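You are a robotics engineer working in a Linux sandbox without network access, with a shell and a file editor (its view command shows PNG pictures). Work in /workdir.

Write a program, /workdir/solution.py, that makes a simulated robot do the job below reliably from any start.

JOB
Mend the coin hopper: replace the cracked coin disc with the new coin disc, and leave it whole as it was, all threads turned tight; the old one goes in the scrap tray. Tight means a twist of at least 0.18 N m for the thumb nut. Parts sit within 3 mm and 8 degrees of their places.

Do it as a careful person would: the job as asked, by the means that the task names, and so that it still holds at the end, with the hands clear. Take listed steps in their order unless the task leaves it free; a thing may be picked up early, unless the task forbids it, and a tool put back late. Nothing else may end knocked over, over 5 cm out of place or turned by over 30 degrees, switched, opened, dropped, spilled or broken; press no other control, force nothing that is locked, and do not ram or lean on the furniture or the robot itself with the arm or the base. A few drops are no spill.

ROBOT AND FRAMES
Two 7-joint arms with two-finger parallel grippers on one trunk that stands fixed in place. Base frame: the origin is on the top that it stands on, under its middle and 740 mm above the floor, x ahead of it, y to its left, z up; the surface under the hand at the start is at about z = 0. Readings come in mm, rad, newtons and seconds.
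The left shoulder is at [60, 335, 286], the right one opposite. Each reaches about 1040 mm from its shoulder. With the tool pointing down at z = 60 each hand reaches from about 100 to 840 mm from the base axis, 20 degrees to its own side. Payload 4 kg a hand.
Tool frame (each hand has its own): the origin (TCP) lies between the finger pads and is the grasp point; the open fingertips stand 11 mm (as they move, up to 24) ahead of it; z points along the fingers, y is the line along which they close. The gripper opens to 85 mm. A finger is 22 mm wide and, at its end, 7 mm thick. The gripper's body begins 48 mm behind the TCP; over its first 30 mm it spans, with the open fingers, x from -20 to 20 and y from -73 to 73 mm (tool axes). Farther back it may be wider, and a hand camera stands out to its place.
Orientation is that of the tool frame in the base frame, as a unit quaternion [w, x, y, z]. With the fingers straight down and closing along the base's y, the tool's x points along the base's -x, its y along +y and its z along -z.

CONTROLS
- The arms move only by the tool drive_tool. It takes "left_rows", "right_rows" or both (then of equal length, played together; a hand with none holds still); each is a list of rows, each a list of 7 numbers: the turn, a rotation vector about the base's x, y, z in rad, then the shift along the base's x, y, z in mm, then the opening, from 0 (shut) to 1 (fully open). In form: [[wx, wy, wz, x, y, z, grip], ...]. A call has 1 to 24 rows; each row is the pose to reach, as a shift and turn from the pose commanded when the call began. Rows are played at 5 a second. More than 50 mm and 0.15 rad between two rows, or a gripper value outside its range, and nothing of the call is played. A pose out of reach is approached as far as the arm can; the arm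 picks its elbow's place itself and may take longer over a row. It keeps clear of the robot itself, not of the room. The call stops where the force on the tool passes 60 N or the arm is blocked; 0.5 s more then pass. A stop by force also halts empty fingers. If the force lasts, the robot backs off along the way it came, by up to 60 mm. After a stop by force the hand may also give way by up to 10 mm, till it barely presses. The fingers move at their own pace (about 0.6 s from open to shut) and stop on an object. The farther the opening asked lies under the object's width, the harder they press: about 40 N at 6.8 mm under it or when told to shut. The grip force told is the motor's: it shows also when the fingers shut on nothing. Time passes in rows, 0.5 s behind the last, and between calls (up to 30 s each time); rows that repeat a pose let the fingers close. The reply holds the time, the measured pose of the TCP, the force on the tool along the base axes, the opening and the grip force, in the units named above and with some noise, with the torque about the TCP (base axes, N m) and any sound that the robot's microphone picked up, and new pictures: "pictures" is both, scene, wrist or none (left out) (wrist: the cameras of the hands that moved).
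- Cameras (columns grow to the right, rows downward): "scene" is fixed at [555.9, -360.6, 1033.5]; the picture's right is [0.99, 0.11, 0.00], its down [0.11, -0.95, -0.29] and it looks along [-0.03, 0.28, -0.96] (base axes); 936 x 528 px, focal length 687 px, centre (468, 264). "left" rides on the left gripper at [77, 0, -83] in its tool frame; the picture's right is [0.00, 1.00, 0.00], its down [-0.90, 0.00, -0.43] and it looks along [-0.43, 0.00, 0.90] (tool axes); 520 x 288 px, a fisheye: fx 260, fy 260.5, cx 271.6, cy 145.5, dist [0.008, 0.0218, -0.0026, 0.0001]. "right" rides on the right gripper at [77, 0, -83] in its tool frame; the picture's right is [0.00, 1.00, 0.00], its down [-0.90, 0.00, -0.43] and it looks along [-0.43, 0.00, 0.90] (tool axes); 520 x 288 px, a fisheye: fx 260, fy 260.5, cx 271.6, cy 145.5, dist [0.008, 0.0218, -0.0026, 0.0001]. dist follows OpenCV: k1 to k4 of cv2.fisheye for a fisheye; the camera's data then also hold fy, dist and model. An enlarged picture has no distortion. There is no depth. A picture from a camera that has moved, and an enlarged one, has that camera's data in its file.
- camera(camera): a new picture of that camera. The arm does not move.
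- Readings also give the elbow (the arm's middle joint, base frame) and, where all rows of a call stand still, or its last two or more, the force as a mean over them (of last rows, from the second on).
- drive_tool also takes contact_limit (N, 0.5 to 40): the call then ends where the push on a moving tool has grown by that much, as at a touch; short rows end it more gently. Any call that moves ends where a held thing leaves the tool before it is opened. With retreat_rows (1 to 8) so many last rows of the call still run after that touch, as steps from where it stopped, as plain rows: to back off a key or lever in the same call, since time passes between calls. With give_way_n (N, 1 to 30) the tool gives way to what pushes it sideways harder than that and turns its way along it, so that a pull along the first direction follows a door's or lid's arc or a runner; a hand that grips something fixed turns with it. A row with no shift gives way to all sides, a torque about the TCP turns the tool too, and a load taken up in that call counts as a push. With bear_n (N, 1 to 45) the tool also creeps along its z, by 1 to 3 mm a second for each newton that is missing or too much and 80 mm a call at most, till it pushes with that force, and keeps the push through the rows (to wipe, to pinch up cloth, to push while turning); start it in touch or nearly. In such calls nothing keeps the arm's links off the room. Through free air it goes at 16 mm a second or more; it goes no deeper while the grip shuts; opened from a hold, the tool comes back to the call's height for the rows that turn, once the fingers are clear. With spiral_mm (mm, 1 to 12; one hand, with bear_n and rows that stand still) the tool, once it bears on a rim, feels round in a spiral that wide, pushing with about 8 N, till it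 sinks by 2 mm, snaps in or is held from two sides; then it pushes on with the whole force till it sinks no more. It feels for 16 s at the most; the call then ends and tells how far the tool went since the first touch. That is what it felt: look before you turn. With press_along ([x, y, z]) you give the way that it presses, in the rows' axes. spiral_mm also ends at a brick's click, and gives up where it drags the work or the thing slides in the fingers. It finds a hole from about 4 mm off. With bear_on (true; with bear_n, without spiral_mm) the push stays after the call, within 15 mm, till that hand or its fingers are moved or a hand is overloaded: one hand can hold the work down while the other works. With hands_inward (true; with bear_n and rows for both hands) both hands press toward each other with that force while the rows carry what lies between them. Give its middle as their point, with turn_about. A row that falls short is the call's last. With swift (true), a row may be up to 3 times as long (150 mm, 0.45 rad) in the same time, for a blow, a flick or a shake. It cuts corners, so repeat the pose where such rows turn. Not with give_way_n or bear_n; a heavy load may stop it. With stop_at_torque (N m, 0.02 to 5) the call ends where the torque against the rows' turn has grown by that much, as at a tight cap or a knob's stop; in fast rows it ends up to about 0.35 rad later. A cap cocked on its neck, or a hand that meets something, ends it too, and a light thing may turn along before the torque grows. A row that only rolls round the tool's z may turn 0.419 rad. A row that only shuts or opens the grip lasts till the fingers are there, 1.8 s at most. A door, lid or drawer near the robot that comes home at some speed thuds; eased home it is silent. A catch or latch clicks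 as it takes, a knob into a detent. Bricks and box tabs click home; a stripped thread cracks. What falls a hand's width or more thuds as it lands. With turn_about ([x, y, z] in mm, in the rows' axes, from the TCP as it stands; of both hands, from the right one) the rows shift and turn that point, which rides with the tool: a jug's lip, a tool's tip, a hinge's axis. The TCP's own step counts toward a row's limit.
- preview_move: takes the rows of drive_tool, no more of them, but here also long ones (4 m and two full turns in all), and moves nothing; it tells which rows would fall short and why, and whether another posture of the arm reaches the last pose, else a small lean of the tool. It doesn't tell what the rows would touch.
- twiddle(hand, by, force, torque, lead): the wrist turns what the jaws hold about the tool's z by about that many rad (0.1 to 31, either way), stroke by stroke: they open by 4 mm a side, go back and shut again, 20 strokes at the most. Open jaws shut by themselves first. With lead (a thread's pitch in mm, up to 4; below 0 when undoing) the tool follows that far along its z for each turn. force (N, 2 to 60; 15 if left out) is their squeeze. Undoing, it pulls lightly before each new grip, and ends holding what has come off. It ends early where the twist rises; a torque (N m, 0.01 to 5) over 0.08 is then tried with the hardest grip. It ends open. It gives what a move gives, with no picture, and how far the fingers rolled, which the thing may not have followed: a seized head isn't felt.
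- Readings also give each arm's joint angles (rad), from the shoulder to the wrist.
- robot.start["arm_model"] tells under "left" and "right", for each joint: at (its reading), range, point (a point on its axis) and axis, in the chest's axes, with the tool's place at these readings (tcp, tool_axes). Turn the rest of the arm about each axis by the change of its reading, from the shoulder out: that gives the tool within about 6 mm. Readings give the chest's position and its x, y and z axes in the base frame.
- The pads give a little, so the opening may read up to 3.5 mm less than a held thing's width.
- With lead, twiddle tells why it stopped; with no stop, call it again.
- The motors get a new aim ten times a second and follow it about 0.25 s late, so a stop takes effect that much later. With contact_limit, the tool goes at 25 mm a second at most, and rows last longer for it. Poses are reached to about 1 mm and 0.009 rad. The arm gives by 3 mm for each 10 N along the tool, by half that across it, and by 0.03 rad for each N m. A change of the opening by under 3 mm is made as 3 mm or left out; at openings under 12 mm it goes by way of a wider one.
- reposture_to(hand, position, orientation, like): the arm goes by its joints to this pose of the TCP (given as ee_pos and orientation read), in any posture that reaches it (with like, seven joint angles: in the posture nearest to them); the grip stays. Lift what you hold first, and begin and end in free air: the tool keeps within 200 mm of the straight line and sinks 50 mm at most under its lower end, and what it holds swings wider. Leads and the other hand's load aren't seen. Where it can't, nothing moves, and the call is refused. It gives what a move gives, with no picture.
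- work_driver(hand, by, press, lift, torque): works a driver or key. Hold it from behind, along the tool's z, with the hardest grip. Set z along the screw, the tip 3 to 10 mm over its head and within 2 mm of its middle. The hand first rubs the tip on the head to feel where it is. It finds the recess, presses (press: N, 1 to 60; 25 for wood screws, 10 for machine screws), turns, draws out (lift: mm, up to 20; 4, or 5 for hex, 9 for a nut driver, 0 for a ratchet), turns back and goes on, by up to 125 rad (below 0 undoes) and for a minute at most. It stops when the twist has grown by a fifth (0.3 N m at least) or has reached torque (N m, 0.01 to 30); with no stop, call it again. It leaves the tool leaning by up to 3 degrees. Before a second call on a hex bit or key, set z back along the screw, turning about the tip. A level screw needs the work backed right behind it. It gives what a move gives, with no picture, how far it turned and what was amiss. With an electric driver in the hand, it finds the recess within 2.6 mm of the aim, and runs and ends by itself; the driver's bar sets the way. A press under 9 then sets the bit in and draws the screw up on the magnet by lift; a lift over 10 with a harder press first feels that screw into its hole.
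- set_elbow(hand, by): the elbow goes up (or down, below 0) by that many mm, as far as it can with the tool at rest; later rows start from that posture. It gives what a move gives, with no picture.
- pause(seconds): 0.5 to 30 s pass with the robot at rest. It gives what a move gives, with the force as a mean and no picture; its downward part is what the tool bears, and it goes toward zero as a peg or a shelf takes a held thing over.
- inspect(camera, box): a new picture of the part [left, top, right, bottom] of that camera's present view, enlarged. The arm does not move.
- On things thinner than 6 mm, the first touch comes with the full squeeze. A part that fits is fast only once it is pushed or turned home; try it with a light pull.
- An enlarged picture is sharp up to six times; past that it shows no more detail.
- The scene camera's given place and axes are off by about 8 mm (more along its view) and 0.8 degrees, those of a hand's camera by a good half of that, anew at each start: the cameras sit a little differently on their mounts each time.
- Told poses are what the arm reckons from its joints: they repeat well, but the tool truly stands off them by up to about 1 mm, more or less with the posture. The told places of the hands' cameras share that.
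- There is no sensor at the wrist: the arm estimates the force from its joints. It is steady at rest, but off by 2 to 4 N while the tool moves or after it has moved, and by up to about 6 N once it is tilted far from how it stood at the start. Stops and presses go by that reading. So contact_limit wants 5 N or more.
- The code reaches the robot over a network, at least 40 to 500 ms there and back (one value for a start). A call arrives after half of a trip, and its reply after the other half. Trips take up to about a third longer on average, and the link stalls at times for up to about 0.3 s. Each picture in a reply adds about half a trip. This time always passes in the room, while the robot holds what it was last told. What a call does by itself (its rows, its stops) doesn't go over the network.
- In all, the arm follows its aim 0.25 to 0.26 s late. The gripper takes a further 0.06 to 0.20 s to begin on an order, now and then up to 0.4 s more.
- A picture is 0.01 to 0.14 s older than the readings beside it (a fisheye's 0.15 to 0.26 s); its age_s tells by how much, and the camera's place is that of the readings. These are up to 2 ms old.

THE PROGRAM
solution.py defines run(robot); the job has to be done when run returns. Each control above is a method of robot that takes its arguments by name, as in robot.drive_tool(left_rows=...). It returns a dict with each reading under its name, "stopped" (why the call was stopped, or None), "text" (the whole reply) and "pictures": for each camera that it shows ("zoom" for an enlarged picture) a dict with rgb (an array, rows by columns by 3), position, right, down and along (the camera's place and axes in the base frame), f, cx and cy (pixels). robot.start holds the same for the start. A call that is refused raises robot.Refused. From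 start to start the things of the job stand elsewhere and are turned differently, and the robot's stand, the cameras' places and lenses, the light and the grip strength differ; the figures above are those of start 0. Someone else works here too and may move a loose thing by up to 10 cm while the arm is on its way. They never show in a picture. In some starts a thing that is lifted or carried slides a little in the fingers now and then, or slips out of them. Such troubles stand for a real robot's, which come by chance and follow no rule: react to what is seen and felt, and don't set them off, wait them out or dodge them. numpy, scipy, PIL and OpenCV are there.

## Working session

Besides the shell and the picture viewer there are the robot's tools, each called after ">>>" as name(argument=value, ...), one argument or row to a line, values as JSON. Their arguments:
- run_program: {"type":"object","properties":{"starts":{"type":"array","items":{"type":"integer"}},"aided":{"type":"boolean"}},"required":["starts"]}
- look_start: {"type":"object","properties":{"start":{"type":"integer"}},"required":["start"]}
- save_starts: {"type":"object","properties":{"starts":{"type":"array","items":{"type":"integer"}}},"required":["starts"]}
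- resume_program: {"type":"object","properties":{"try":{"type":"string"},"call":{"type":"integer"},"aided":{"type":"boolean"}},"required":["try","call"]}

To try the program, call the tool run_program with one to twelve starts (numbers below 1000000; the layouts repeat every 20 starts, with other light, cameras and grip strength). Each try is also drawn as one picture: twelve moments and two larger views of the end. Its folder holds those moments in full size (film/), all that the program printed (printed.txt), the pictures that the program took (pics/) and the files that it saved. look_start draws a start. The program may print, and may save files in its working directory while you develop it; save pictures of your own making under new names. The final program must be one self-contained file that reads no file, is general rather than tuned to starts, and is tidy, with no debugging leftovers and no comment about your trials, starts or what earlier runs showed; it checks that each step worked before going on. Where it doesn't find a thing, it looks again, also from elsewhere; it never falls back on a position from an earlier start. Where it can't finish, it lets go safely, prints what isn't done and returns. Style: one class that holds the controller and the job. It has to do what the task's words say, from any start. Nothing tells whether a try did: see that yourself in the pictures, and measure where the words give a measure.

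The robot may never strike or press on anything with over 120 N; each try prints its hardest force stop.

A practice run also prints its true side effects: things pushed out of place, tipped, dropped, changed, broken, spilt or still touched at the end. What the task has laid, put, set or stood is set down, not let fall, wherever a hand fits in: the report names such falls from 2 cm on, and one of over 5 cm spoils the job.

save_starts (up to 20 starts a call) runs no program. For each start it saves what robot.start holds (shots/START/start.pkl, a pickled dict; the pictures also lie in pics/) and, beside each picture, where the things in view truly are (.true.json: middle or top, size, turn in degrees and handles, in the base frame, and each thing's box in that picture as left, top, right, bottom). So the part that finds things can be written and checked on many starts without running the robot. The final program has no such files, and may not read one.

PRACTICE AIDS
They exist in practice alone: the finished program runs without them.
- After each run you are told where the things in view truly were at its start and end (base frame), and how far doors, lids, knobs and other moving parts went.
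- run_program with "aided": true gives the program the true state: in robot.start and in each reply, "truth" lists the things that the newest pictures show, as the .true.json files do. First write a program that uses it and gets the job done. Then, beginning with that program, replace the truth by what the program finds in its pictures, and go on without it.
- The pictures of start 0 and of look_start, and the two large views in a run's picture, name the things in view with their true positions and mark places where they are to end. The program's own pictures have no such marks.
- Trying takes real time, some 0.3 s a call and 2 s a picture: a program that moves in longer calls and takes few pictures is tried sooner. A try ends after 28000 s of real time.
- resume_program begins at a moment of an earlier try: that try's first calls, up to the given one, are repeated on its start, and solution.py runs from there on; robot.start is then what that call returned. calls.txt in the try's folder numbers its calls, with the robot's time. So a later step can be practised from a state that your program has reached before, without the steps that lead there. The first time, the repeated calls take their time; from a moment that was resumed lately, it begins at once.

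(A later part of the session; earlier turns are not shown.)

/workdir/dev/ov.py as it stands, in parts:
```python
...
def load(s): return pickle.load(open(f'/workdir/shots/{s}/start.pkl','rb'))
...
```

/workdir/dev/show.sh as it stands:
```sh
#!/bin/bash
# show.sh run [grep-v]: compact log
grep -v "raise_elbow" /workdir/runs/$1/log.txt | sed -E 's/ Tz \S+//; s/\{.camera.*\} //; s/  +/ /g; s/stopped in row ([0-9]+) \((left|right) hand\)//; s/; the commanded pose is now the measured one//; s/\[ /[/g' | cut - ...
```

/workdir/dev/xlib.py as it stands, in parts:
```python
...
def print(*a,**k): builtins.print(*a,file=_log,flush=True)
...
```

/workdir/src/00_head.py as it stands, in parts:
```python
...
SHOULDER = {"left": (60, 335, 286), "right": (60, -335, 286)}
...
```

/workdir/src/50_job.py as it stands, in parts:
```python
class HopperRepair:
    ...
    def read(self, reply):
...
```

>>> run_program(
  starts=[40,43,45,53,56,59,0,75],
  aided=true,
)

```text
start 40: the program ran to its end; ended at 863 s after 385 calls; force stops 0; side effects: none; picture: runs/030_start40/film.png
truly, at the start (base frame, mm): coin disc middle [713.0, -104.0, 10.0], turned 101.0 degrees; stirrer middle [500.0, -20.0, 72.0], turned 0.0 degrees; hopper bowl middle [500.0, -20.0, 81.0], turned 0.0 degrees; spindle cap middle [500.0, -20.0, 89.0], turned 0.0 degrees; thumb nut middle [412.0, -20.0, 67.0], turned 0.0 degrees; thumb nut middle [588.0, -20.0, 67.0], turned 0.0 degrees; cracked coin disc middle [500.0, -20.0, 56.0], turned 0.0 degrees; scrap top [757.0, 100.0, 4.0], turned 23.0 degrees; coin hopper leaflet middle [409.0, 181.0, 133.0], turned -2.0 degrees
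truly, at the end (base frame, mm): coin disc middle [500.0, -20.0, 56.0], turned 90.0 degrees; stirrer middle [500.0, -20.0, 72.0], turned 0.0 degrees; hopper bowl middle [501.0, -21.0, 81.0], turned 0.0 degrees; spindle cap middle [500.0, -20.0, 89.0], turned 1.0 degrees; thumb nut middle [412.0, -20.0, 67.0], turned 32.0 degrees; thumb nut middle [588.0, -20.0, 67.0], turned 33.0 degrees; cracked coin disc middle [749.0, 97.0, 14.0], turned 23.0 degrees; scrap top [757.0, 100.0, 4.0], turned 23.0 degrees; coin hopper leaflet middle [409.0, 181.0, 133.0], turned -2.0 degrees; scrap tray middle [757.0, 100.0, 18.0], turned 23.0 degrees
The hopper is mended.
t 863 calls 385 pics 52 cpu 52 main right

start 43: the program ran to its end; ended at 791 s after 369 calls; force stops 0; side effects: none; picture: runs/030_start43/film.png
truly, at the start (base frame, mm): coin disc middle [430.0, -99.0, 10.0], turned -29.0 degrees; stirrer middle [600.0, 20.0, 72.0], turned 180.0 degrees; hopper bowl middle [600.0, 20.0, 81.0], turned 180.0 degrees; spindle cap middle [600.0, 20.0, 89.0], turned 180.0 degrees; thumb nut middle [688.0, 20.0, 67.0], turned 180.0 degrees; thumb nut middle [512.0, 20.0, 67.0], turned 180.0 degrees; cracked coin disc middle [600.0, 20.0, 56.0], turned 180.0 degrees; scrap top [255.0, 64.0, 4.0], turned 168.0 degrees; coin hopper leaflet middle [711.0, -293.0, 133.0], turned 175.0 degrees; scrap tray middle [255.0, 64.0, 18.0], turned 168.0 degrees
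truly, at the end (base frame, mm): coin disc middle [600.0, 19.0, 56.0], turned 0.0 degrees; stirrer middle [600.0, 19.0, 72.0], turned -180.0 degrees; hopper bowl middle [600.0, 20.0, 81.0], turned 180.0 degrees; spindle cap middle [600.0, 20.0, 89.0], turned -174.0 degrees; thumb nut middle [688.0, 20.0, 67.0], turned 38.0 degrees; thumb nut middle [512.0, 20.0, 67.0], turned -177.0 degrees; cracked coin disc middle [256.0, 63.0, 14.0], turned 148.0 degrees; scrap top [255.0, 64.0, 4.0], turned 168.0 degrees; coin hopper leaflet middle [711.0, -293.0, 133.0], turned 175.0 degrees; scrap tray middle [255.0, 64.0, 18.0], turned 168.0 degrees
The hopper is mended.
t 791 calls 369 pics 52 cpu 50 main left

start 45: the program ran to its end; ended at 965 s after 424 calls; force stops 0; side effects: none; picture: runs/030_start45/film.png
truly, at the start (base frame, mm): coin disc middle [597.0, -184.0, 10.0], turned 43.0 degrees; stirrer middle [500.0, -20.0, 72.0], turned 0.0 degrees; hopper bowl middle [500.0, -20.0, 81.0], turned 0.0 degrees; spindle cap middle [500.0, -20.0, 89.0], turned 0.0 degrees; thumb nut middle [412.0, -20.0, 67.0], turned 0.0 degrees; thumb nut middle [588.0, -20.0, 67.0], turned 0.0 degrees; cracked coin disc middle [500.0, -20.0, 56.0], turned 0.0 degrees; scrap top [823.0, 138.0, 4.0], turned 16.0 degrees; coin hopper leaflet middle [426.0, 203.0, 133.0], turned 14.0 degrees
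truly, at the end (base frame, mm): coin disc middle [500.0, -20.0, 56.0], turned 90.0 degrees; stirrer middle [500.0, -20.0, 72.0], turned 0.0 degrees; hopper bowl middle [499.0, -21.0, 81.0], turned 0.0 degrees; spindle cap middle [500.0, -20.0, 89.0], turned -5.0 degrees; thumb nut middle [412.0, -20.0, 67.0], turned 12.0 degrees; thumb nut middle [588.0, -20.0, 67.0], turned 32.0 degrees; cracked coin disc middle [833.0, 133.0, 14.0], turned 116.0 degrees; scrap top [823.0, 138.0, 4.0], turned 16.0 degrees; coin hopper leaflet middle [426.0, 203.0, 133.0], turned 14.0 degrees; scrap tray middle [823.0, 138.0, 18.0], turned 16.0 degrees
The hopper is mended.
t 965 calls 424 pics 63 cpu 63 main right

start 53: the program ran to its end; ended at 1067 s after 538 calls; force stops 0; side effects: none; picture: runs/030_start53/film.png
truly, at the start (base frame, mm): coin disc middle [211.0, -268.0, 10.0], turned 58.0 degrees; stirrer middle [180.0, 0.0, 72.0], turned -90.0 degrees; hopper bowl middle [180.0, 0.0, 81.0], turned -90.0 degrees; spindle cap middle [180.0, 0.0, 89.0], turned -90.0 degrees; thumb nut middle [180.0, 88.0, 67.0], turned -90.0 degrees; thumb nut middle [180.0, -88.0, 67.0], turned -90.0 degrees; cracked coin disc middle [180.0, 0.0, 56.0], turned -90.0 degrees; scrap top [19.0, -157.0, 4.0], turned 71.0 degrees; coin hopper leaflet middle [468.0, 68.0, 133.0], turned -82.0 degrees
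truly, at the end (base frame, mm): coin disc middle [180.0, -1.0, 56.0], turned 90.0 degrees; stirrer middle [180.0, 0.0, 72.0], turned -90.0 degrees; hopper bowl middle [180.0, 0.0, 81.0], turned -90.0 degrees; spindle cap middle [180.0, 0.0, 89.0], turned -90.0 degrees; thumb nut middle [180.0, 88.0, 67.0], turned 1.0 degrees; thumb nut middle [180.0, -88.0, 67.0], turned -27.0 degrees; cracked coin disc middle [13.0, -156.0, 14.0], turned -39.0 degrees; scrap top [19.0, -157.0, 4.0], turned 71.0 degrees; scrap tray middle [19.0, -157.0, 18.0], turned 71.0 degrees; coin hopper leaflet middle [468.0, 68.0, 133.0], turned -82.0 degrees
The hopper is mended.
t 1067 calls 538 pics 52 cpu 54 main left

start 56: the program ran to its end; ended at 52 s after 33 calls; force stops 0; side effects: none; picture: runs/030_start56/film.png
truly, at the start (base frame, mm): coin disc middle [597.0, -34.0, 10.0], turned -163.0 degrees; stirrer middle [400.0, -20.0, 72.0], turned 0.0 degrees; hopper bowl middle [400.0, -20.0, 81.0], turned 0.0 degrees; spindle cap middle [400.0, -20.0, 89.0], turned 0.0 degrees; thumb nut middle [312.0, -20.0, 67.0], turned 0.0 degrees; thumb nut middle [488.0, -20.0, 67.0], turned 0.0 degrees; cracked coin disc middle [400.0, -20.0, 56.0], turned 0.0 degrees; scrap top [754.0, 32.0, 4.0], turned -15.0 degrees; coin hopper leaflet middle [391.0, 205.0, 133.0], turned 5.0 degrees
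truly, at the end (base frame, mm): coin disc middle [597.0, -34.0, 10.0], turned -163.0 degrees; stirrer middle [400.0, -20.0, 72.0], turned 0.0 degrees; hopper bowl middle [400.0, -20.0, 81.0], turned 0.0 degrees; spindle cap middle [400.0, -20.0, 89.0], turned 0.0 degrees; thumb nut middle [312.0, -20.0, 67.0], turned 0.0 degrees; thumb nut middle [488.0, -20.0, 67.0], turned 0.0 degrees; cracked coin disc middle [400.0, -20.0, 56.0], turned 0.0 degrees; scrap top [754.0, 32.0, 4.0], turned -15.0 degrees; coin hopper leaflet middle [391.0, 205.0, 133.0], turned 5.0 degrees; scrap tray middle [754.0, 32.0, 18.0], turned -15.0 degrees
Trouble: the left arm can't make way.
Trouble: the left arm can't make way.
Trouble: the left arm can't make way.
Trouble: the left arm can't make way.
Trouble: the left arm can't make way.
Trouble: the left arm can't make way.
Trouble: the left arm can't make way.
Stopped: too many tries to calibrate the hand camera. Not done: calibrate the hand camera; find the new disc and the tray; take off the first thumb nut; take off the second thumb nut; take off the bowl; take off the spindle cap; take off the stirrer; lay the cracked disc in the scrap tray; fit the new coin disc; fit the stirrer; fit the spindle cap; fit the bowl; fit the first thumb nut; fit the second thumb nut; clear the hands
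t 52 calls 33 pics 9 cpu 19 main right

start 59: the program ran to its end; ended at 958 s after 538 calls; force stops 0; side effects: none; picture: runs/030_start59/film.png
truly, at the start (base frame, mm): coin disc middle [110.0, 24.0, 10.0], turned -173.0 degrees; stirrer middle [230.0, 150.0, 72.0], turned -90.0 degrees; hopper bowl middle [230.0, 150.0, 81.0], turned -90.0 degrees; spindle cap middle [230.0, 150.0, 89.0], turned -90.0 degrees; thumb nut middle [230.0, 238.0, 67.0], turned -90.0 degrees; thumb nut middle [230.0, 62.0, 67.0], turned -90.0 degrees; cracked coin disc middle [230.0, 150.0, 56.0], turned -90.0 degrees; scrap top [224.0, -189.0, 4.0], turned -111.0 degrees; coin hopper leaflet middle [563.0, 190.0, 133.0], turned -89.0 degrees; scrap tray middle [224.0, -189.0, 18.0], turned -111.0 degrees
truly, at the end (base frame, mm): coin disc middle [230.0, 150.0, 56.0], turned -180.0 degrees; stirrer middle [230.0, 150.0, 72.0], turned -90.0 degrees; hopper bowl middle [229.0, 150.0, 81.0], turned -90.0 degrees; spindle cap middle [230.0, 150.0, 89.0], turned -90.0 degrees; thumb nut middle [230.0, 238.0, 67.0], turned 92.0 degrees; thumb nut middle [230.0, 62.0, 67.0], turned -22.0 degrees; cracked coin disc middle [215.0, -193.0, 14.0], turned -141.0 degrees; scrap top [224.0, -189.0, 4.0], turned -111.0 degrees; coin hopper leaflet middle [563.0, 190.0, 133.0], turned -89.0 degrees
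Trouble: the second thumb nut slipped out of the fingers.
The hopper is mended.
t 958 calls 538 pics 55 cpu 55 main right

start 0: the program ran to its end; ended at 826 s after 406 calls; force stops 0; side effects: none; picture: runs/030_start0/film.png
truly, at the start (base frame, mm): coin disc middle [713.0, -104.0, 10.0], turned 101.0 degrees; stirrer middle [500.0, -20.0, 72.0], turned 0.0 degrees; hopper bowl middle [500.0, -20.0, 81.0], turned 0.0 degrees; spindle cap middle [500.0, -20.0, 89.0], turned 0.0 degrees; thumb nut middle [412.0, -20.0, 67.0], turned 0.0 degrees; thumb nut middle [588.0, -20.0, 67.0], turned 0.0 degrees; cracked coin disc middle [500.0, -20.0, 56.0], turned 0.0 degrees; scrap top [757.0, 100.0, 4.0], turned 23.0 degrees; coin hopper leaflet middle [409.0, 181.0, 133.0], turned -2.0 degrees
truly, at the end (base frame, mm): coin disc middle [500.0, -20.0, 56.0], turned 90.0 degrees; stirrer middle [500.0, -20.0, 72.0], turned 0.0 degrees; hopper bowl middle [501.0, -20.0, 81.0], turned 0.0 degrees; spindle cap middle [500.0, -20.0, 89.0], turned -3.0 degrees; thumb nut middle [412.0, -20.0, 67.0], turned 68.0 degrees; thumb nut middle [588.0, -20.0, 67.0], turned 32.0 degrees; cracked coin disc middle [750.0, 97.0, 14.0], turned 23.0 degrees; scrap top [757.0, 100.0, 4.0], turned 23.0 degrees; coin hopper leaflet middle [409.0, 181.0, 133.0], turned -2.0 degrees; scrap tray middle [757.0, 100.0, 18.0], turned 23.0 degrees
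Trouble: the second thumb nut has slid in the fingers.
The hopper is mended.
t 826 calls 406 pics 56 cpu 53 main right

start 75: the program ran to its end; ended at 905 s after 447 calls; force stops 0; side effects: none; picture: runs/030_start75/film.png
truly, at the start (base frame, mm): coin disc middle [156.0, 46.0, 10.0], turned 170.0 degrees; stirrer middle [339.0, 156.0, 72.0], turned -135.0 degrees; hopper bowl middle [339.0, 156.0, 81.0], turned -135.0 degrees; spindle cap middle [339.0, 156.0, 89.0], turned -135.0 degrees; thumb nut middle [402.0, 218.0, 67.0], turned -135.0 degrees; thumb nut middle [277.0, 93.0, 67.0], turned -135.0 degrees; cracked coin disc middle [339.0, 156.0, 56.0], turned -135.0 degrees; scrap top [79.0, -120.0, 4.0], turned -150.0 degrees; coin hopper leaflet middle [503.0, 10.0, 133.0], turned -142.0 degrees
truly, at the end (base frame, mm): coin disc middle [340.0, 155.0, 56.0], turned -135.0 degrees; stirrer middle [340.0, 156.0, 72.0], turned -135.0 degrees; hopper bowl middle [339.0, 156.0, 81.0], turned -135.0 degrees; spindle cap middle [339.0, 156.0, 89.0], turned -136.0 degrees; thumb nut middle [402.0, 218.0, 67.0], turned 83.0 degrees; thumb nut middle [277.0, 93.0, 67.0], turned 86.0 degrees; cracked coin disc middle [72.0, -124.0, 14.0], turned -130.0 degrees; scrap top [79.0, -120.0, 4.0], turned -150.0 degrees; coin hopper leaflet middle [503.0, 10.0, 133.0], turned -142.0 degrees
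Trouble: the left arm falls short.
The hopper is mended.
t 905 calls 447 pics 55 cpu 54 main left
```

```bash
cd /workdir; sed -E 's/ Tz \S+//; s/  +/ /g' runs/030_start56/log.txt | cut -c1-190 | head -60; for s in 59 0 75; do echo "=== $s"; W=210 bash dev/show.sh 030_start$s | grep -B6 -A9 "Trouble"; done; grep -h HOLD runs/030*/log.txt | grep nut | cut -c1-100
```

```text
1 camera {'camera': 'scene'} _run_code/survey/picture pic 1
2 camera {'camera': 'left'} _run_code/survey/picture pic 2
3 camera {'camera': 'right'} _run_code/survey/picture pic 3
4 inspect {'camera': 'scene', 'box': [277, 208, 419, 355]} spot/sight/zoom pic 4
 SIGHT hopper share 0.49/0.85 cpu 2.5 [394.4 -8.9 1.9] 29.7 lean 0.1 err [-5.6 11. 1.9] yaw 29.7 tilt 0
 LEAFLET True [np.float64(0.8), np.float64(0.24566473988439305)] [394.9 116.4] [[391.0, 205.0, 133.0]]
>>> Done: find the hopper.
5 camera {'camera': 'scene'} _run_code/prepare/picture pic 5
6 inspect {'camera': 'scene', 'box': [459, 227, 542, 308]} spot/sight/zoom pic 6
 SIGHT new coin disc share 0.43/0.99 cpu 0.4 NONE
7 inspect {'camera': 'scene', 'box': [141, 82, 221, 154]} spot/sight/zoom pic 7
 SIGHT new coin disc share 0.15/0.97 cpu 0.4 NONE
8 inspect {'camera': 'scene', 'box': [358, 29, 435, 99]} spot/sight/zoom pic 8
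 SIGHT new coin disc share 0.18/0.97 cpu 0.4 NONE
9 inspect {'camera': 'scene', 'box': [536, 136, 653, 250]} spot/sight/zoom pic 9
 SIGHT scrap tray share 0.70/1.01 cpu 0.2 [752.1 52.3 -15.8] -14.9 lean 0.1 
10 23s l prepare/park/raise_elbow set_elbow {'by': 300} [410. 207.8 357.2] r-2.79 l0.00 sw-0.11 j-0.0,0.2,-0.4 e F [0.1, -0.1, 0.5] w 85.1 g 0.1 
11 24s l prepare/park/raise_elbow set_elbow {'by': 300} [409.9 207.8 357.2] r-2.79 l0.00 sw-0.11 j-0.0,0.2,-0.4 e F [0.2, -0.1, 0.5] w 85.1 g 0.0 
12 25s l prepare/park/raise_elbow set_elbow {'by': 300} [409.9 207.8 357.2] r-2.79 l0.00 sw-0.11 j-0.0,0.2,-0.4 e F [0.1, 0.0, 0.6] w 85.1 g 0.1 
>>> Trouble: the left arm can't make way.
13 26s l prepare/park/raise_elbow set_elbow {'by': 300} [409.9 207.8 357.2] r-2.79 l0.00 sw-0.11 j-0.0,0.2,-0.4 e F [0.1, 0.0, 0.6] w 85.1 g 0.0 
14 27s l prepare/park/raise_elbow set_elbow {'by': 300} [410. 207.8 357.2] r-2.79 l0.00 sw-0.11 j-0.0,0.2,-0.4 e F [0.1, -0.1, 0.5] w 85.1 g 0.1 
15 28s l prepare/park/raise_elbow set_elbow {'by': 300} [409.9 207.8 357.2] r-2.79 l0.00 sw-0.11 j-0.0,0.2,-0.4 e F [0.1, -0.1, 0.5] w 85.1 g 0.0 
>>> Trouble: the left arm can't make way.
16 29s l prepare/park/raise_elbow set_elbow {'by': 300} [409.9 207.8 357.2] r-2.79 l0.00 sw-0.11 j-0.0,0.2,-0.4 e F [0.1, -0.1, 0.4] w 85.1 g 0.1 
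17 30s l prepare/park/raise_elbow set_elbow {'by': 300} [409.9 207.8 357.2] r-2.79 l0.00 sw-0.11 j-0.0,0.2,-0.4 e F [0.1, -0.1, 0.5] w 85.1 g 0.2 
18 31s l prepare/park/raise_elbow set_elbow {'by': 300} [410. 207.8 357.2] r-2.79 l0.00 sw-0.11 j-0.0,0.2,-0.4 e F [0.1, 0.0, 0.6] w 85.1 g 0.1 
>>> Trouble: the left arm can't make way.
19 32s l prepare/park/raise_elbow set_elbow {'by': 300} [409.9 207.7 357.2] r-2.79 l0.00 sw-0.11 j-0.0,0.2,-0.4 e F [0.1, -0.1, 0.5] w 85.1 g 0.0 
20 34s l prepare/park/raise_elbow set_elbow {'by': 300} [409.9 207.8 357.2] r-2.79 l0.00 sw-0.11 j-0.0,0.2,-0.4 e F [0.1, -0.1, 0.4] w 85.1 g 0.2 
21 34s l prepare/park/raise_elbow set_elbow {'by': 300} [409.9 207.7 357.2] r-2.79 l0.00 sw-0.11 j-0.0,0.2,-0.4 e F [0.1, 0.0, 0.6] w 85.1 g 0.1 
>>> Trouble: the left arm can't make way.
22 36s l prepare/park/raise_elbow set_elbow {'by': 300} [409.9 207.8 357.2] r-2.79 l0.00 sw-0.11 j-0.0,0.2,-0.4 e F [0.2, 0.0, 0.6] w 85.1 g 0.0 
23 37s l prepare/park/raise_elbow set_elbow {'by': 300} [409.9 207.8 357.2] r-2.79 l0.00 sw-0.11 j-0.0,0.2,-0.4 e F [0.1, 0.0, 0.5] w 85.1 g 0.0 
24 38s l prepare/park/raise_elbow set_elbow {'by': 300} [410. 207.8 357.2] r-2.79 l0.00 sw-0.11 j-0.0,0.2,-0.4 e F [0.1, 0.0, 0.5] w 85.1 g 0.1 
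>>> Trouble: the left arm can't make way.
25 39s l prepare/park/raise_elbow set_elbow {'by': 300} [409.9 207.8 357.2] r-2.79 l0.00 sw-0.11 j-0.0,0.2,-0.4 e F [0.1, -0.1, 0.6] w 85.1 g 0.0 
26 40s l prepare/park/raise_elbow set_elbow {'by': 300} [409.9 207.7 357.2] r-2.79 l0.00 sw-0.11 j-0.0,0.2,-0.4 e F [0.2, 0.0, 0.5] w 85.1 g 0.1 
27 41s l prepare/park/raise_elbow set_elbow {'by': 300} [409.9 207.8 357.2] r-2.79 l0.00 sw-0.11 j-0.0,0.2,-0.4 e F [0.2, -0.1, 0.6] w 85.1 g 0.0 
>>> Trouble: the left arm can't make way.
28 42s l prepare/park/raise_elbow set_elbow {'by': 300} [410. 207.8 357.2] r-2.79 l0.00 sw-0.11 j-0.0,0.2,-0.4 e F [0.1, -0.1, 0.6] w 85.1 g 0.0 
29 43s l prepare/park/raise_elbow set_elbow {'by': 300} [409.9 207.8 357.2] r-2.79 l0.00 sw-0.11 j-0.0,0.2,-0.4 e F [0.1, 0.0, 0.5] w 85.1 g 0.1 
30 44s l prepare/park/raise_elbow set_elbow {'by': 300} [409.9 207.8 357.2] r-2.79 l0.00 sw-0.11 j-0.0,0.2,-0.4 e F [0.2, -0.1, 0.6] w 85.1 g 0.0 
>>> Trouble: the left arm can't make way.
31 47s r travel/take_route/follow 10 [457.7 -99.3 278.2] r1.36 l0.01 sw0.39 j0.1,0.5,-0.7 e [0.6 0.5 0.2] F [-2.2, -0.8, -0.1] w 85.1 g 0.0 
32 49s r take_route/follow/raise_elbow set_elbow {'by': 300} [457.4 -99.5 278. ] r1.36 l0.00 sw0.08 j0.4,0.4,-0.2 e F [-2.7, -1.7, 1.3] w 85.1 g 0.0 
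33 52s r travel/take_route/follow 11 [394.5 -8.8 260.1] r0.00 l0.00 sw0.01 j0.8,0.4,0.0 e [ 0.3 -0.4 0.1] F [-0.1, -1.5, -0.4] w 85.1 g 0.0 
>>> Stopped: too many tries to calibrate the hand camera. Not done: calibrate the hand camera; find the new disc and the tray; take off the first thumb nut; take off the second thumb nut; ta
=== 59
164 353s r take_off/unscrew/stroke 7 [230.7 237.2 92. ] r0.99 l0.01 sw0.70 j0.9,1.0,-0.8 e [0.3 -0.1 -0.2] F [-1.1, 0.2, -3.7] w 27.4 g 35.5 
165 354s r unscrew/holds_fast/slide 3 {'contact_limit': 9} [231.6 236.8 98.6] r1.00 l0.01 sw0.70 j0.9,1.0,-0.8 e [1.2 -0.5 0.4] F [0.4, -1.0, -2.4] w 27.4 g 35.9 
166 355s r take_off/unscrew/slide 1 [231.2 236.3 111.5] r0.99 l0.01 sw0.70 j0.9,1.0,-0.8 e [0.8 -1. -0.7] F [0.9, -2.7, -2.9] w 27.4 g 35.4 
167 356s r travel/take_route/follow 1 [231.8 235.8 140. ] r0.99 l0.01 sw0.69 j0.9,1.0,-0.8 e [0.6 -0.5 0. ] F [0.6, -0.6, -3.3] w 27.4 g 35.9 
169 360s r travel/take_route/follow 4 [356.3 198.7 139.1] r1.10 l0.01 sw0.05 j1.0,0.8,-0.0 e [0.5 -0.7 -0.9] F [0.9, -0.7, -1.1] w 0.0 g 28.7 STOP : the held thing left the tool heard: thud
 HEARD 'thud'
>>> Trouble: the second thumb nut slipped out of the fingers.
170 362s r _run_code/recover/set_jaws 1 [356.1 198.8 138.6] r1.10 l0.01 sw0.05 j1.0,0.8,-0.0 e [-0.2 0.1 -0.5] F [0.1, -0.3, -0.7] w 34.9 g 0.1 
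171 362s r _run_code/recover/slide 2 [356. 198.9 164.8] r1.10 l0.01 sw0.05 j1.0,0.8,-0.0 e [-0.1 0.1 -0.2] F [0.1, -3.1, 0.0] w 34.9 g 0.0 
172 camera recover/find/picture pic 16
173 inspect spot/sight/zoom pic 17
 SIGHT second thumb nut share 1.00/1.00 cpu 0.2 [347.9 202.3 -1.5] 123.8 lean 0.1 err [-0.1 0.3 -2. ] yaw 0.0 tilt 0
>>> Done: take off the second thumb nut.
174 365s r travel/take_route/follow 4 [212.5 163.9 156.4] r0.41 l0.00 sw-0.02 j1.3,0.6,0.1 e [-0.6 -0.3 0.2] F [0.5, -0.6, -1.3] w 22.0 g 0.1 
175 366s r travel/take_route/follow 3 [181.3 150.3 153.9] r0.24 l0.00 sw-0.04 j1.4,0.6,0.1 e [-0.2 0.2 -0.1] F [1.6, -0.3, -0.2] w 22.0 g 0.1 
176 inspect measure/sight/zoom pic 18
=== 0
333 663s r travel/take_route/follow 2 [590.5 -168.8 115.5] r0.67 l0.00 sw0.24 j0.1,0.8,-0.3 e [0. 0.1 -0.5] F [0.3, 2.2, -1.6] w 26.8 g 39.4 
334 665s r travel/take_route/follow 6 [376.5 -155.2 116.2] r0.34 l0.00 sw0.15 j0.3,0.4,-0.3 e [-0.1 -0.1 0.2] F [-0.4, 0.6, -1.6] w 26.8 g 39.6 
335 667s r travel/take_route/follow 6 [412. -19.7 115.9] r0.00 l0.00 sw0.16 j0.6,0.6,-0.3 e [-0. 0.2 -0.1] F [0.1, -0.7, -1.8] w 26.8 g 39.8 
336 669s r put_on/start_nut/stroke 6 [411.7 -20.2 116.1] r1.60 l0.00 sw1.09 j0.0,1.1,-1.3 e [0.2 0.1 0.1] F [1.0, 0.2, -0.6] w 26.8 g 39.9 
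337 inspect start_nut/check_hold/zoom pic 51
 HOLD second thumb nut share 1.00/0.97 [-0.1 -0.2 31.7] lean 0.3 err [0.6 -0.5 -0.1] yaw 0.0 tilt 0
>>> Trouble: the second thumb nut has slid in the fingers.
338 671s r _run_code/recover/slide 4 [411.6 -20. 165.2] r1.60 l0.00 sw1.08 j0.0,1.0,-1.4 e [-0.1 0.2 0.2] F [0.2, 1.8, -0.8] w 26.8 g 39.7 
339 674s r travel/take_route/follow 12 [501.3 -200.3 165.5] r0.60 l0.00 sw0.82 j-0.4,0.8,-1.2 e [0.5 -0.2 0.3] F [1.1, -0.3, -0.5] w 26.8 g 40.2 
341 678s r travel/take_route/follow 5 [500.5 -200.8 56.7] r0.60 l0.00 sw0.18 j0.1,0.7,-0.3 e [-0.3 -0.7 -0. ] F [0.0, 1.4, -1.8] w 26.8 g 40.3 
342 inspect set_down/check_hold/zoom pic 52
 HOLD second thumb nut share 0.99/0.97 [-0.2 -0.2 31.8] lean 0.1 err [-0.7 -0.9 -0.6] yaw 0.0 tilt 0
343 680s r set_aside/set_down/slide 2 {'contact_limit': 9} [500.8 -199.5 40. ] r0.60 l0.00 sw0.18 j0.1,0.7,-0.2 e [-0. 0.5 -0.8] F [0.6, -0.2, -2.3] w 26.8 g 40.0 
344 682s r set_down/lower/slide 4 {'contact_limit': 6} [500.5 -199.6 31.1] r0.59 l0.00 sw0.18 j0.1,0.8,-0.2 e [-0.3 0.4 3.3] F [2.2, -1.2, -1.1] w 26.8 g 40.4 STOP : the force on the tool changed by as much as 
345 683s r set_down/release/set_jaws 1 [500.7 -200.5 31. ] r0.60 l0.00 sw0.18 j0.1,0.8,-0.2 e [0.2 -0.9 -0.1] F [1.7, -0.6, -0.5] w 34.8 g 0.1 
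346 684s r set_down/release/slide 5 [500.5 -200.1 76.1] r0.60 l0.00 sw0.19 j0.1,0.7,-0.3 e [0. -0.5 0. ] F [1.4, 1.3, -1.5] w 34.8 g 0.1 
=== 75
207 460s l take/lift_off/slide 5 [342. 153.3 97.4] r0.04 l0.21 sw-0.59 j3.0,-0.7,2.2 e [-0.2 0.4 0.6] F [-0.9, -1.3, -1.0] w 24.4 g 40.7 
208 462s l take/lift_off/slide 3 [342.3 153.2 139.7] r0.05 l0.21 sw-0.59 j2.9,-0.7,2.1 e [0.1 0.3 0.9] F [0.8, -1.1, -0.4] w 24.4 g 40.9 
209 inspect lift_off/check_hold/zoom pic 31
 HOLD cracked coin disc share 0.90/0.63 [3.6 -0.1 33.6] lean 0.4 err [0.2 -1.1 -0.4] yaw 0.3 tilt 0
210 463s l travel/take_route/follow 1 [342.3 153.4 164.9] r0.05 l0.21 sw-0.57 j2.9,-0.6,2.1 e [0. 0.2 -0.1] F [-0.1, -2.4, -1.3] w 24.4 g 40.8 
214 468s l travel/take_route/follow 6 [310.7 68.4 165. ] r0.32 l0.21 sw-1.12 j3.1,-1.0,1.6 e [67.4 90.6 0. ] F [1.4, 0.3, -0.9] w 24.4 g 41.2 
>>> Trouble: the left arm falls short.
215 470s l travel/take_route/follow 6 [310.4 68.7 400.4] r0.32 l0.21 sw-0.93 j3.1,-0.6,1.6 e [-0.3 0.3 0.4] F [3.0, -1.6, -2.2] w 24.4 g 41.0 
219 474s l travel/take_route/follow 4 [276. 106.1 400. ] r0.31 l0.00 sw-0.71 j2.6,-0.4,1.2 e [0.2 0.6 0. ] F [2.9, 0.3, 0.6] w 24.4 g 40.3 
221 480s l _run_code/recover/unwind reposture_to {'position': [275.7905181078279, 105.52352561808172, 400.0], 'orientation': [0.0, 0.969188874173315, -0.24631874914155844, 0.0], 'like': [np.float64(0.8161250061
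222 482s r park/take_route/follow 7 [148.2 -408.7 399.4] r2.36 l0.01 sw0.49 j-0.0,-0.5,0.3 e [0. 0.6 -0.5] F [-0.8, 1.1, 1.6] w 85.3 g 0.0 
226 488s r park/take_route/follow 9 [77.1 -574.4 400.2] r2.37 l0.01 sw0.38 j-0.5,-0.3,0.7 e [0.1 -0. 0.2] F [-0.3, 1.5, 2.1] w 85.3 g 0.2 
233 496s l travel/take_route/follow 9 [254.5 -188.2 319.5] r0.00 l0.21 sw0.06 j1.2,0.8,0.1 e [0.5 -0.8 -0.5] F [-0.1, 0.6, -0.2] w 24.4 g 40.7 
234 499s l travel/take_route/follow 9 [253.1 -186.9 58.4] r0.00 l0.21 sw0.06 j1.3,1.0,0.1 e [-0.9 0.5 -0.2] F [1.5, -1.0, -0.3] w 24.4 g 40.8 
235 inspect set_down/check_hold/zoom pic 32
 HOLD cracked coin disc share 0.88/0.63 [3.5 -0.1 33.6] lean 0.2 err [-1. -0.7 -0.7] yaw -0.6 tilt 0
   HOLD first thumb nut share 0.99/0.93 [ 0.4 -0.  35.4] lean 0.5 err [ 0.3 -0.8 -0.2] yaw 0.0 tilt 
   HOLD second thumb nut share 0.99/0.97 [-1.  -0.2 28.3] lean 0.4 err [-0.4 -0.5 -0.3] yaw 0.0 tilt
   HOLD first thumb nut share 0.98/0.98 [-0.8 -0.2 28.5] lean 0.3 err [ 0.4 -1.6 -0.7] yaw -0.0 tilt
   HOLD second thumb nut share 1.00/0.97 [-0.1 -0.2 31.7] lean 0.3 err [ 0.6 -0.5 -0.1] yaw 0.0 tilt
   HOLD second thumb nut share 0.99/0.97 [-0.2 -0.2 31.8] lean 0.1 err [-0.7 -0.9 -0.6] yaw 0.0 tilt
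   HOLD second thumb nut share 0.99/0.97 [-0.5 -0.1 28.5] lean 0.2 err [ 1.  -1.2 -0.2] yaw 0.0 tilt
   HOLD first thumb nut share 0.99/0.98 [-1.4 -0.1 29.1] lean 0.6 err [-1.3 -1.1 -1.2] yaw -0.0 tilt
   HOLD second thumb nut share 1.00/0.98 [-0.9 -0.  28.7] lean 0.3 err [-0.9 -1.6 -0.8] yaw 0.0 tilt
   HOLD first thumb nut share 1.00/1.00 [-0.3  0.  27.6] lean 0.3 err [-0.5 -1.4 -1.2] yaw 0.0 tilt 
   HOLD second thumb nut share 0.99/1.00 [-0.3 -0.  28.5] lean 0.3 err [ 0.7 -1.6 -0.4] yaw -0.0 til
   HOLD first thumb nut share 0.94/0.95 [-0.4  0.1 28.9] lean 0.5 err [-1.  -0.6 -0.5] yaw 0.0 tilt 
   HOLD second thumb nut share 0.97/0.93 [-0.5  0.  28.9] lean 0.1 err [-0.3 -1.1 -1.3] yaw -0.0 til
   HOLD first thumb nut share 1.00/0.93 [-0.9  0.  28.3] lean 0.4 err [-0.8 -0.9 -0.9] yaw -0.0 tilt
   HOLD second thumb nut share 1.00/0.94 [ 0.3 -0.  29.2] lean 0.3 err [-1.  -0.5 -0.4] yaw 0.0 tilt
   HOLD first thumb nut share 0.99/1.00 [ 0.5 -0.1 29.2] lean 0.4 err [-0.6 -1.  -0.8] yaw 0.0 tilt 
   HOLD second thumb nut share 0.99/1.00 [ 0.5 -0.1 30.3] lean 0.3 err [-0.3 -0.7 -0.7] yaw -0.0 til
   HOLD first thumb nut share 1.00/0.92 [ 0.1 -0.1 27.7] lean 0.4 err [ 1.9 -0.4  0.4] yaw 0.0 tilt 
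   HOLD second thumb nut share 1.00/1.00 [-1.  -0.3 28.2] lean 0.8 err [ 0.7 -0.4 -0.6] yaw 0.0 tilt
   HOLD first thumb nut share 1.00/0.97 [-0.2 -0.1 28.5] lean 0.2 err [-0.4 -0.4 -1. ] yaw -0.0 tilt
   HOLD second thumb nut share 0.98/0.91 [ 1.2 -0.1 30.6] lean 0.2 err [-0.1 -0.1 -0.7] yaw -0.0 til
   HOLD first thumb nut share 0.99/1.00 [-0.  -0.  27.8] lean 0.4 err [ 0.1 -0.2  0. ] yaw -0.0 tilt
   HOLD second thumb nut share 0.98/0.91 [ 0.5 -0.1 28.2] lean 0.2 err [ 0.6 -0.5 -0.8] yaw -0.0 til
   HOLD first thumb nut share 1.00/1.00 [ 0.1 -0.  28. ] lean 0.1 err [-0.2 -1.  -1.3] yaw -0.0 tilt
   HOLD first thumb nut share 1.00/0.94 [-0.3 -0.  29.3] lean 0.3 err [ 0.3 -0.6 -1.2] yaw -0.0 tilt
   HOLD second thumb nut share 0.98/1.00 [-0.3 -0.1 28.7] lean 0.5 err [ 0.1 -1.2 -1.6] yaw 0.0 tilt
   HOLD first thumb nut share 0.97/0.97 [-0.2 -0.1 29. ] lean 0.5 err [ 0.3 -1.1 -1. ] yaw 0.0 tilt 
   HOLD second thumb nut share 0.97/0.98 [-0.1 -0.1 28.7] lean 0.2 err [ 0.5 -0.5 -1.3] yaw 0.0 tilt
   HOLD first thumb nut share 0.97/1.00 [ 0.1 -0.  28.3] lean 0.6 err [ 0.  -1.2 -0.6] yaw -0.0 tilt
   HOLD second thumb nut share 0.98/0.98 [-0.7 -0.1 28.7] lean 0.4 err [ 0.1 -0.4 -0.7] yaw 0.0 tilt
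```

```bash
cd /workdir && grep -E "^[0-9]+ [0-9]+s l" runs/030_start75/log.txt | sed -E 's/ e (\[[^]]*\])? F.*//; s/\{[^}]*\}//; s/  +/ /g' | awk 'NR<34 || (NR>120 && NR<205 && NR%3==0)' | cut -c1-130
```

```text
10 25s l travel/take_route/follow 9 [371.9 110.1 245.4] r-1.84 l0.00 sw-0.55 j2.8,-0.5,1.9
11 26s l take_route/follow/raise_elbow set_elbow [372.3 109.9 246. ] r-1.85 l0.00 sw-0.24 j3.0,-0.3,2.3
12 28s l take_route/follow/raise_elbow set_elbow [372.3 109.9 245.8] r-1.85 l0.00 sw-0.25 j3.0,-0.3,2.3
13 28s l take_route/follow/raise_elbow set_elbow [372.3 109.9 245.8] r-1.85 l0.00 sw-0.25 j3.0,-0.3,2.3
15 38s l travel/take_route/follow 14 [301.9 152.6 186.2] r-0.40 l0.00 sw-0.24 j2.8,-0.3,2.0
16 39s l take_route/follow/raise_elbow set_elbow [301.9 152.5 186.2] r-0.40 l0.00 sw-0.14 j3.0,-0.2,2.3
18 44s l travel/take_route/follow 9 [339.3 114.4 245.3] r0.41 l0.00 sw-0.31 j2.9,-0.3,2.0
19 45s l take_route/follow/raise_elbow set_elbow [339.3 114.2 245.3] r0.41 l0.00 sw-0.22 j3.0,-0.3,2.2
20 46s l take_route/follow/raise_elbow set_elbow [339.3 114.4 245.2] r0.41 l0.00 sw-0.22 j3.0,-0.3,2.2
21 47s l take_route/follow/raise_elbow set_elbow [339.3 114.4 245.2] r0.41 l0.00 sw-0.22 j3.0,-0.3,2.2
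23 54s l travel/take_route/follow 14 [299.9 154.7 186.3] r1.85 l0.00 sw-0.22 j2.8,-0.2,2.1
24 55s l take_route/follow/raise_elbow set_elbow [299.8 154.6 186.3] r1.85 l0.00 sw-0.10 j3.0,-0.2,2.4
26 61s l travel/take_route/follow 13 [282. 104.6 145.7] r0.35 l0.01 sw-0.66 j3.0,-0.6,1.8
27 62s l take_route/follow/raise_elbow set_elbow [282.8 104.5 146. ] r0.35 l0.00 sw-0.46 j3.0,-0.5,2.0
28 63s l take_route/follow/raise_elbow set_elbow [282.7 104.5 145.9] r0.35 l0.00 sw-0.42 j3.1,-0.4,2.1
29 64s l take_route/follow/raise_elbow set_elbow [282.7 104.6 145.8] r0.35 l0.00 sw-0.42 j3.1,-0.4,2.1
30 66s l travel/take_route/follow 5 [276.7 92.9 136.5] r-0.00 l0.00 sw-0.53 j3.1,-0.5,2.0
31 67s l take_route/follow/raise_elbow set_elbow [276.8 93. 136.6] r-0.00 l0.00 sw-0.53 j3.1,-0.5,2.0
32 68s l take_route/follow/raise_elbow set_elbow [276.8 93. 136.6] r-0.00 l0.00 sw-0.53 j3.1,-0.5,2.0
33 69s l take_route/follow/raise_elbow set_elbow [276.8 93. 136.6] r-0.00 l0.00 sw-0.53 j3.1,-0.5,2.0
35 70s l reach_for_nut/descend/slide 2 [276.9 93.1 119.5] r-0.00 l0.00 sw-0.65 j3.1,-0.6,1.9
36 72s l descend/lower/slide 7 [277.4 91.9 91.8] r-0.00 l0.00 sw-0.89 j3.1,-0.9,1.8
37 75s l take_off/unscrew/swing_back 7 [277.2 92.6 92. ] r-1.60 l0.00 sw-1.28 j3.0,-1.1,1.5
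38 79s l take_off/unscrew/stroke 10 [276.9 92.3 92.4] r1.61 l0.00 sw-0.87 j3.1,-0.8,1.8
39 84s l take_off/unscrew/swing_back 12 [277.1 93. 92.1] r-1.60 l0.00 sw-1.40 j3.1,-1.2,1.4
40 88s l take_off/unscrew/stroke 10 [276.8 92.5 93.1] r1.61 l0.00 sw-0.87 j3.1,-0.8,1.8
41 93s l take_off/unscrew/swing_back 12 [277.3 92.9 91.7] r-1.60 l0.00 sw-1.40 j3.1,-1.2,1.4
42 97s l take_off/unscrew/stroke 10 [277. 92.4 92.2] r1.61 l0.00 sw-0.87 j3.1,-0.8,1.8
43 102s l take_off/unscrew/swing_back 12 [277.3 92.9 91.4] r-1.60 l0.00 sw-1.39 j3.1,-1.2,1.4
44 106s l take_off/unscrew/stroke 10 [277. 92.5 91.9] r1.60 l0.00 sw-0.87 j3.1,-0.8,1.8
45 111s l take_off/unscrew/swing_back 12 [277.1 93.1 91.8] r-1.60 l0.00 sw-1.40 j3.1,-1.2,1.4
46 115s l take_off/unscrew/stroke 10 [277.2 92.4 92.4] r1.60 l0.00 sw-0.87 j3.1,-0.8,1.8
47 120s l take_off/unscrew/swing_back 12 [277.3 92.4 92. ] r-1.59 l0.00 sw-1.39 j3.1,-1.2,1.4
145 379s l set_aside/set_down/slide 2 [341. 517.5 64.7] r0.48 l0.05 sw-0.18 j2.1,-0.5,2.7
148 384s l set_down/release/slide 5 [341.8 518. 100.6] r0.49 l0.05 sw-0.19 j2.1,-0.4,2.6
152 390s l take_route/follow/raise_elbow set_elbow [339.8 154.6 152. ] r0.04 l0.00 sw-0.23 j3.1,-0.3,2.4
156 395s l descend/lower/slide 8 [339.7 154.7 106.9] r0.05 l0.01 sw-0.42 j3.0,-0.5,2.2
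159 399s l take/lift_off/slide 1 [339.6 154.7 132.7] r0.04 l0.00 sw-0.45 j2.9,-0.5,2.1
163 406s l travel/take_route/follow 4 [573.2 301.4 53.2] r-0.00 l0.00 sw-0.27 j2.9,-0.8,2.7
167 410s l set_down/lower/slide 4 [573.8 301.2 26.9] r-0.00 l0.00 sw-0.28 j2.9,-0.9,2.7
170 414s l set_down/release/slide 5 [573.3 302.6 71.3] r-0.00 l0.00 sw-0.44 j2.8,-0.8,2.5
174 419s l take_route/follow/raise_elbow set_elbow [339.7 155. 136.6] r1.35 l0.00 sw-0.25 j3.1,-0.4,2.4
178 423s l descend/lower/slide 7 [339.8 155.4 91.5] r1.35 l0.00 sw-0.36 j3.1,-0.5,2.4
181 427s l take/lift_off/slide 2 [340.2 155. 133.8] r1.34 l0.00 sw-0.43 j2.9,-0.5,2.1
185 434s l travel/take_route/follow 4 [532.7 386.8 52.5] r0.00 l0.01 sw-0.23 j2.7,-0.7,2.8
189 438s l set_down/lower/slide 4 [534.1 387.1 26.9] r0.00 l0.01 sw-0.23 j2.7,-0.8,2.8
193 443s l travel/take_route/follow 2 [532.6 386.8 140. ] r0.00 l0.01 sw-0.36 j2.6,-0.6,2.5
196 448s l take_route/follow/raise_elbow set_elbow [342.2 153.5 139.7] r0.04 l0.20 sw-0.43 j3.1,-0.6,2.3
199 452s l travel/take_route/follow 3 [341.9 153.2 123.6] r0.04 l0.21 sw-0.48 j3.0,-0.6,2.3
202 454s l take_route/follow/raise_elbow set_elbow [342. 153.1 123.7] r0.04 l0.21 sw-0.48 j3.0,-0.6,2.3
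206 459s l scrap_old_disc/take/set_jaws 1 [342.3 153.1 78.8] r0.04 l0.21 sw-0.59 j3.0,-0.8,2.2
210 463s l travel/take_route/follow 1 [342.3 153.4 164.9] r0.05 l0.21 sw-0.57 j2.9,-0.6,2.1
213 466s l take_route/follow/raise_elbow set_elbow [342.4 153.2 165.1] r0.04 l0.21 sw-0.37 j3.1,-0.5,2.3
216 471s l take_route/follow/raise_elbow set_elbow [310.9 68.6 400.5] r0.32 l0.21 sw-0.87 j3.1,-0.6,1.6
219 474s l travel/take_route/follow 4 [276. 106.1 400. ] r0.31 l0.00 sw-0.71 j2.6,-0.4,1.2
233 496s l travel/take_route/follow 9 [ 254.5 -188.2 319.5] r0.00 l0.21 sw0.06 j1.2,0.8,0.1
237 502s l set_down/lower/slide 4 [ 254.1 -187.5 33.1] r0.01 l0.21 sw0.06 j1.3,1.0,0.1
241 506s l travel/take_route/follow 3 [ 254.1 -187.1 78.4] r0.01 l0.21 sw0.06 j1.3,0.9,0.1
245 511s l scrap_old_disc/take/set_jaws 1 [ 254. -187.3 32.4] r0.01 l0.21 sw0.05 j1.3,1.0,0.1
248 515s l travel/take_route/follow 4 [ 129.2 -149.8 110.5] r0.73 l0.21 sw0.09 j1.4,0.7,0.2
252 519s l travel/take_route/follow 3 [ 74.2 -125.7 81. ] r1.10 l0.21 sw0.10 j1.5,0.7,0.2
```

View /workdir/runs/030_start56/pics/001_scene.png

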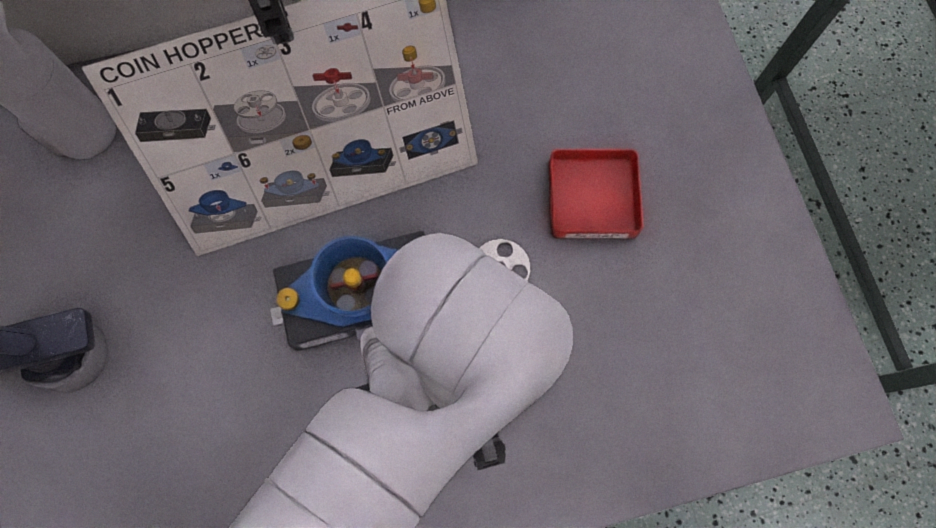

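```bash
cd /workdir && python - <<'EOF'
exec(open('/workdir/dev/dl.py').read())
for n in [*range(20),*range(40,80)]:
    s=pickle.load(open(f'shots/{n}/start.pkl','rb'))
    for a in SHOULDER:
        j=s[a+'_joint angles']
        if j[1]<0.12 or abs(j[2])>1.3: print(n,a,np.array(j),np.array(s[a+'_ee_pos']).round())
print([j['range'] for j in s['arm_model']['left']['joints']] if 'joints' in s['arm_model']['left'] else s['arm_model']['left'])
EOF
for f in runs/016*/log.txt runs/027*/log.txt runs/030*/log.txt; do sed -n '1,/Done: find the hopper/p' $f | grep "SIGHT hopper" | sed -E 's/.*share (\S+).*(yaw \S+|NONE).*/\1 \2;/' | tr '\n' ' '; echo -n " | "; done
```

```text
1 left [ 0.18  0.06 -0.4   1.54  0.02  1.54  2.56] [344. 154. 388.]
4 left [ 0.19  0.07 -0.4   1.52  0.03  1.55  2.56] [345. 150. 392.]
6 left [ 2.23 -0.72  1.41  1.44  0.72  1.77  2.44] [467. 336. 366.]
8 right [-0.76  0.58 -1.45  1.5   0.57  1.57  2.47] [ 458. -292.  335.]
12 right [-0.61  0.61 -1.39  1.43  0.6   1.59  2.41] [ 477. -261.  334.]
13 right [-0.94  0.69 -1.65  1.67  0.69  1.55  2.39] [ 431. -331.  301.]
40 left [ 0.39  0.02 -0.14  1.56  0.    1.56  2.61] [337. 168. 393.]
42 right [ 0.16  0.11 -0.48  1.54  0.05  1.51  2.5 ] [ 350. -137.  376.]
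43 left [ 0.2   0.09 -0.42  1.51  0.04  1.54  2.52] [349. 140. 387.]
44 right [-0.65  0.59 -1.42  1.41  0.58  1.62  2.44] [ 471. -271.  350.]
46 left [-1.    0.55 -1.52  1.66  0.55  1.47  2.56] [425. 338. 312.]
47 right [ 1.99 -0.71  1.34  1.79  0.69  1.55  2.41] [ 409. -359.  296.]
48 right [-0.75  0.57 -1.36  1.59  0.56  1.45  2.49] [ 458. -293.  298.]
49 left [-0.13  0.08  0.44  1.66 -0.03  1.41 -2.56] [357. 505. 344.]
50 right [-0.66  0.56 -1.31  1.54  0.55  1.45  2.47] [ 470. -275.  301.]
51 right [-0.78  0.53 -1.37  1.54  0.52  1.5   2.53] [ 454. -299.  324.]
52 left [ 0.25  0.1  -0.38  1.5   0.04  1.55  2.52] [350. 137. 390.]
53 right [-0.93  0.68 -1.64  1.66  0.68  1.55  2.39] [ 433. -328.  304.]
55 left [ 2.05 -0.72  1.29  1.67  0.69  1.68  2.38] [418. 348. 335.]
60 right [ 0.22  0.09 -0.39  1.53  0.03  1.53  2.53] [ 348. -143.  385.]
62 right [-0.63  0.59 -1.36  1.47  0.58  1.54  2.44] [ 474. -265.  323.]
64 right [-0.72  0.48 -1.56  1.56  0.48  1.58  2.3 ] [ 401. -225.  357.]
66 left [ 2.2  -0.59  1.34  1.78  0.58  1.52  2.2 ] [385. 252. 317.]
67 right [ 1.64 -0.4   1.07  1.71  0.35  1.63  2.56] [ 338. -312.  386.]
73 right [-0.93  0.72 -1.64  1.7   0.71  1.52  2.36] [ 433. -329.  288.]
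75 left [ 1.98 -0.67  1.3   1.69  0.65  1.64  2.45] [409. 358. 334.]
77 right [-0.67  0.33 -1.32  1.51  0.32  1.55  2.49] [ 402. -224.  374.]
78 right [-0.66  0.56 -1.31  1.53  0.55  1.47  2.47] [ 470. -273.  305.]
{'at': [-0.09425, 0.50126, 0.68382, 1.32279, -0.31189, 1.42506, -2.37976], 'range': [[-3.05433, 3.05433], [-2.19911, 2.19911], [-3.05433, 3.05433], [0.03491, 2.53073], [-3.05433, 3.05433], [-2.04204, 2.04204], [-3.05433, 3.05433]], 'point': [[60.0, 330.0, -128.3], [59.5, 335.4, 0.0], [159.5, 351.2, 184.5], [264.2, 356.1, 367.1], [417.4, 493.9, 334.8], [493.3, 566.1, 319.3], [493.4, 565.9, 151.9]], 'axis': [[0.0, 0.0, -1.0], [-0.094, 0.9956, 0.0], [0.4784, 0.0452, 0.877], [-0.6245, 0.7196, 0.3036], [0.7159, 0.6828, -0.1458], [-0.6902, 0.7236, 0.0], [-0.0004, -0.0003, -1.0]], 'slides': [False, False, False, False, False, False, False], 'tcp': [493.3, 565.8, 9.8], 'tool_axes': [[-1.0, 0.0001, 0.0004], [0.0001, 1.0, -0.0003], [-0.0004, -0.0003, -1.0]]}
0.92/0.82 yaw 0.5;  | 0.84/0.85 yaw -0.4;  | 0.88/0.85 yaw -0.1;  | 0.89/0.83 yaw 0.1;  | 0.87/0.86 yaw -0.1;  | 0.88/0.83 yaw 0.0;  | 0.75/0.85 yaw 0.6;  | 0.83/0.85 yaw -0.1;  | 0.90/0.83 yaw 0.1;  | 0.49/0.85 NONE; 0.16/0.85 NONE; 0.12/0.84 NONE; 0.90/0.81 yaw 0.5;  | 0.91/0.87 yaw 0.4;  | 0.83/0.85 yaw -0.9;  | 0.86/0.84 yaw -1.3;  | 0.89/0.81 yaw 0.4;  | 0.73/0.85 yaw -0.5;  | 0.87/0.86 yaw 0.1;  | 0.81/0.84 yaw 0.2;  | 0.89/0.84 yaw -0.4;  | 0.84/0.84 yaw -0.2;  | 0.90/0.84 yaw 0.9;  | 0.92/0.85 yaw -0.5;  | 0.89/0.83 yaw 0.0;  | 0.87/0.85 yaw 0.6;  | 0.86/0.84 yaw -0.3;  | 0.84/0.84 yaw -0.4;  | 0.92/0.82 yaw 0.5;  | 0.84/0.85 yaw -0.4;  | 0.87/0.85 yaw -0.1;  | 0.82/0.85 yaw -0.1;  | 0.49/0.85 yaw 29.7;  | 0.83/0.85 yaw -0.9;  | 0.87/0.84 yaw -0.3;  | 
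```

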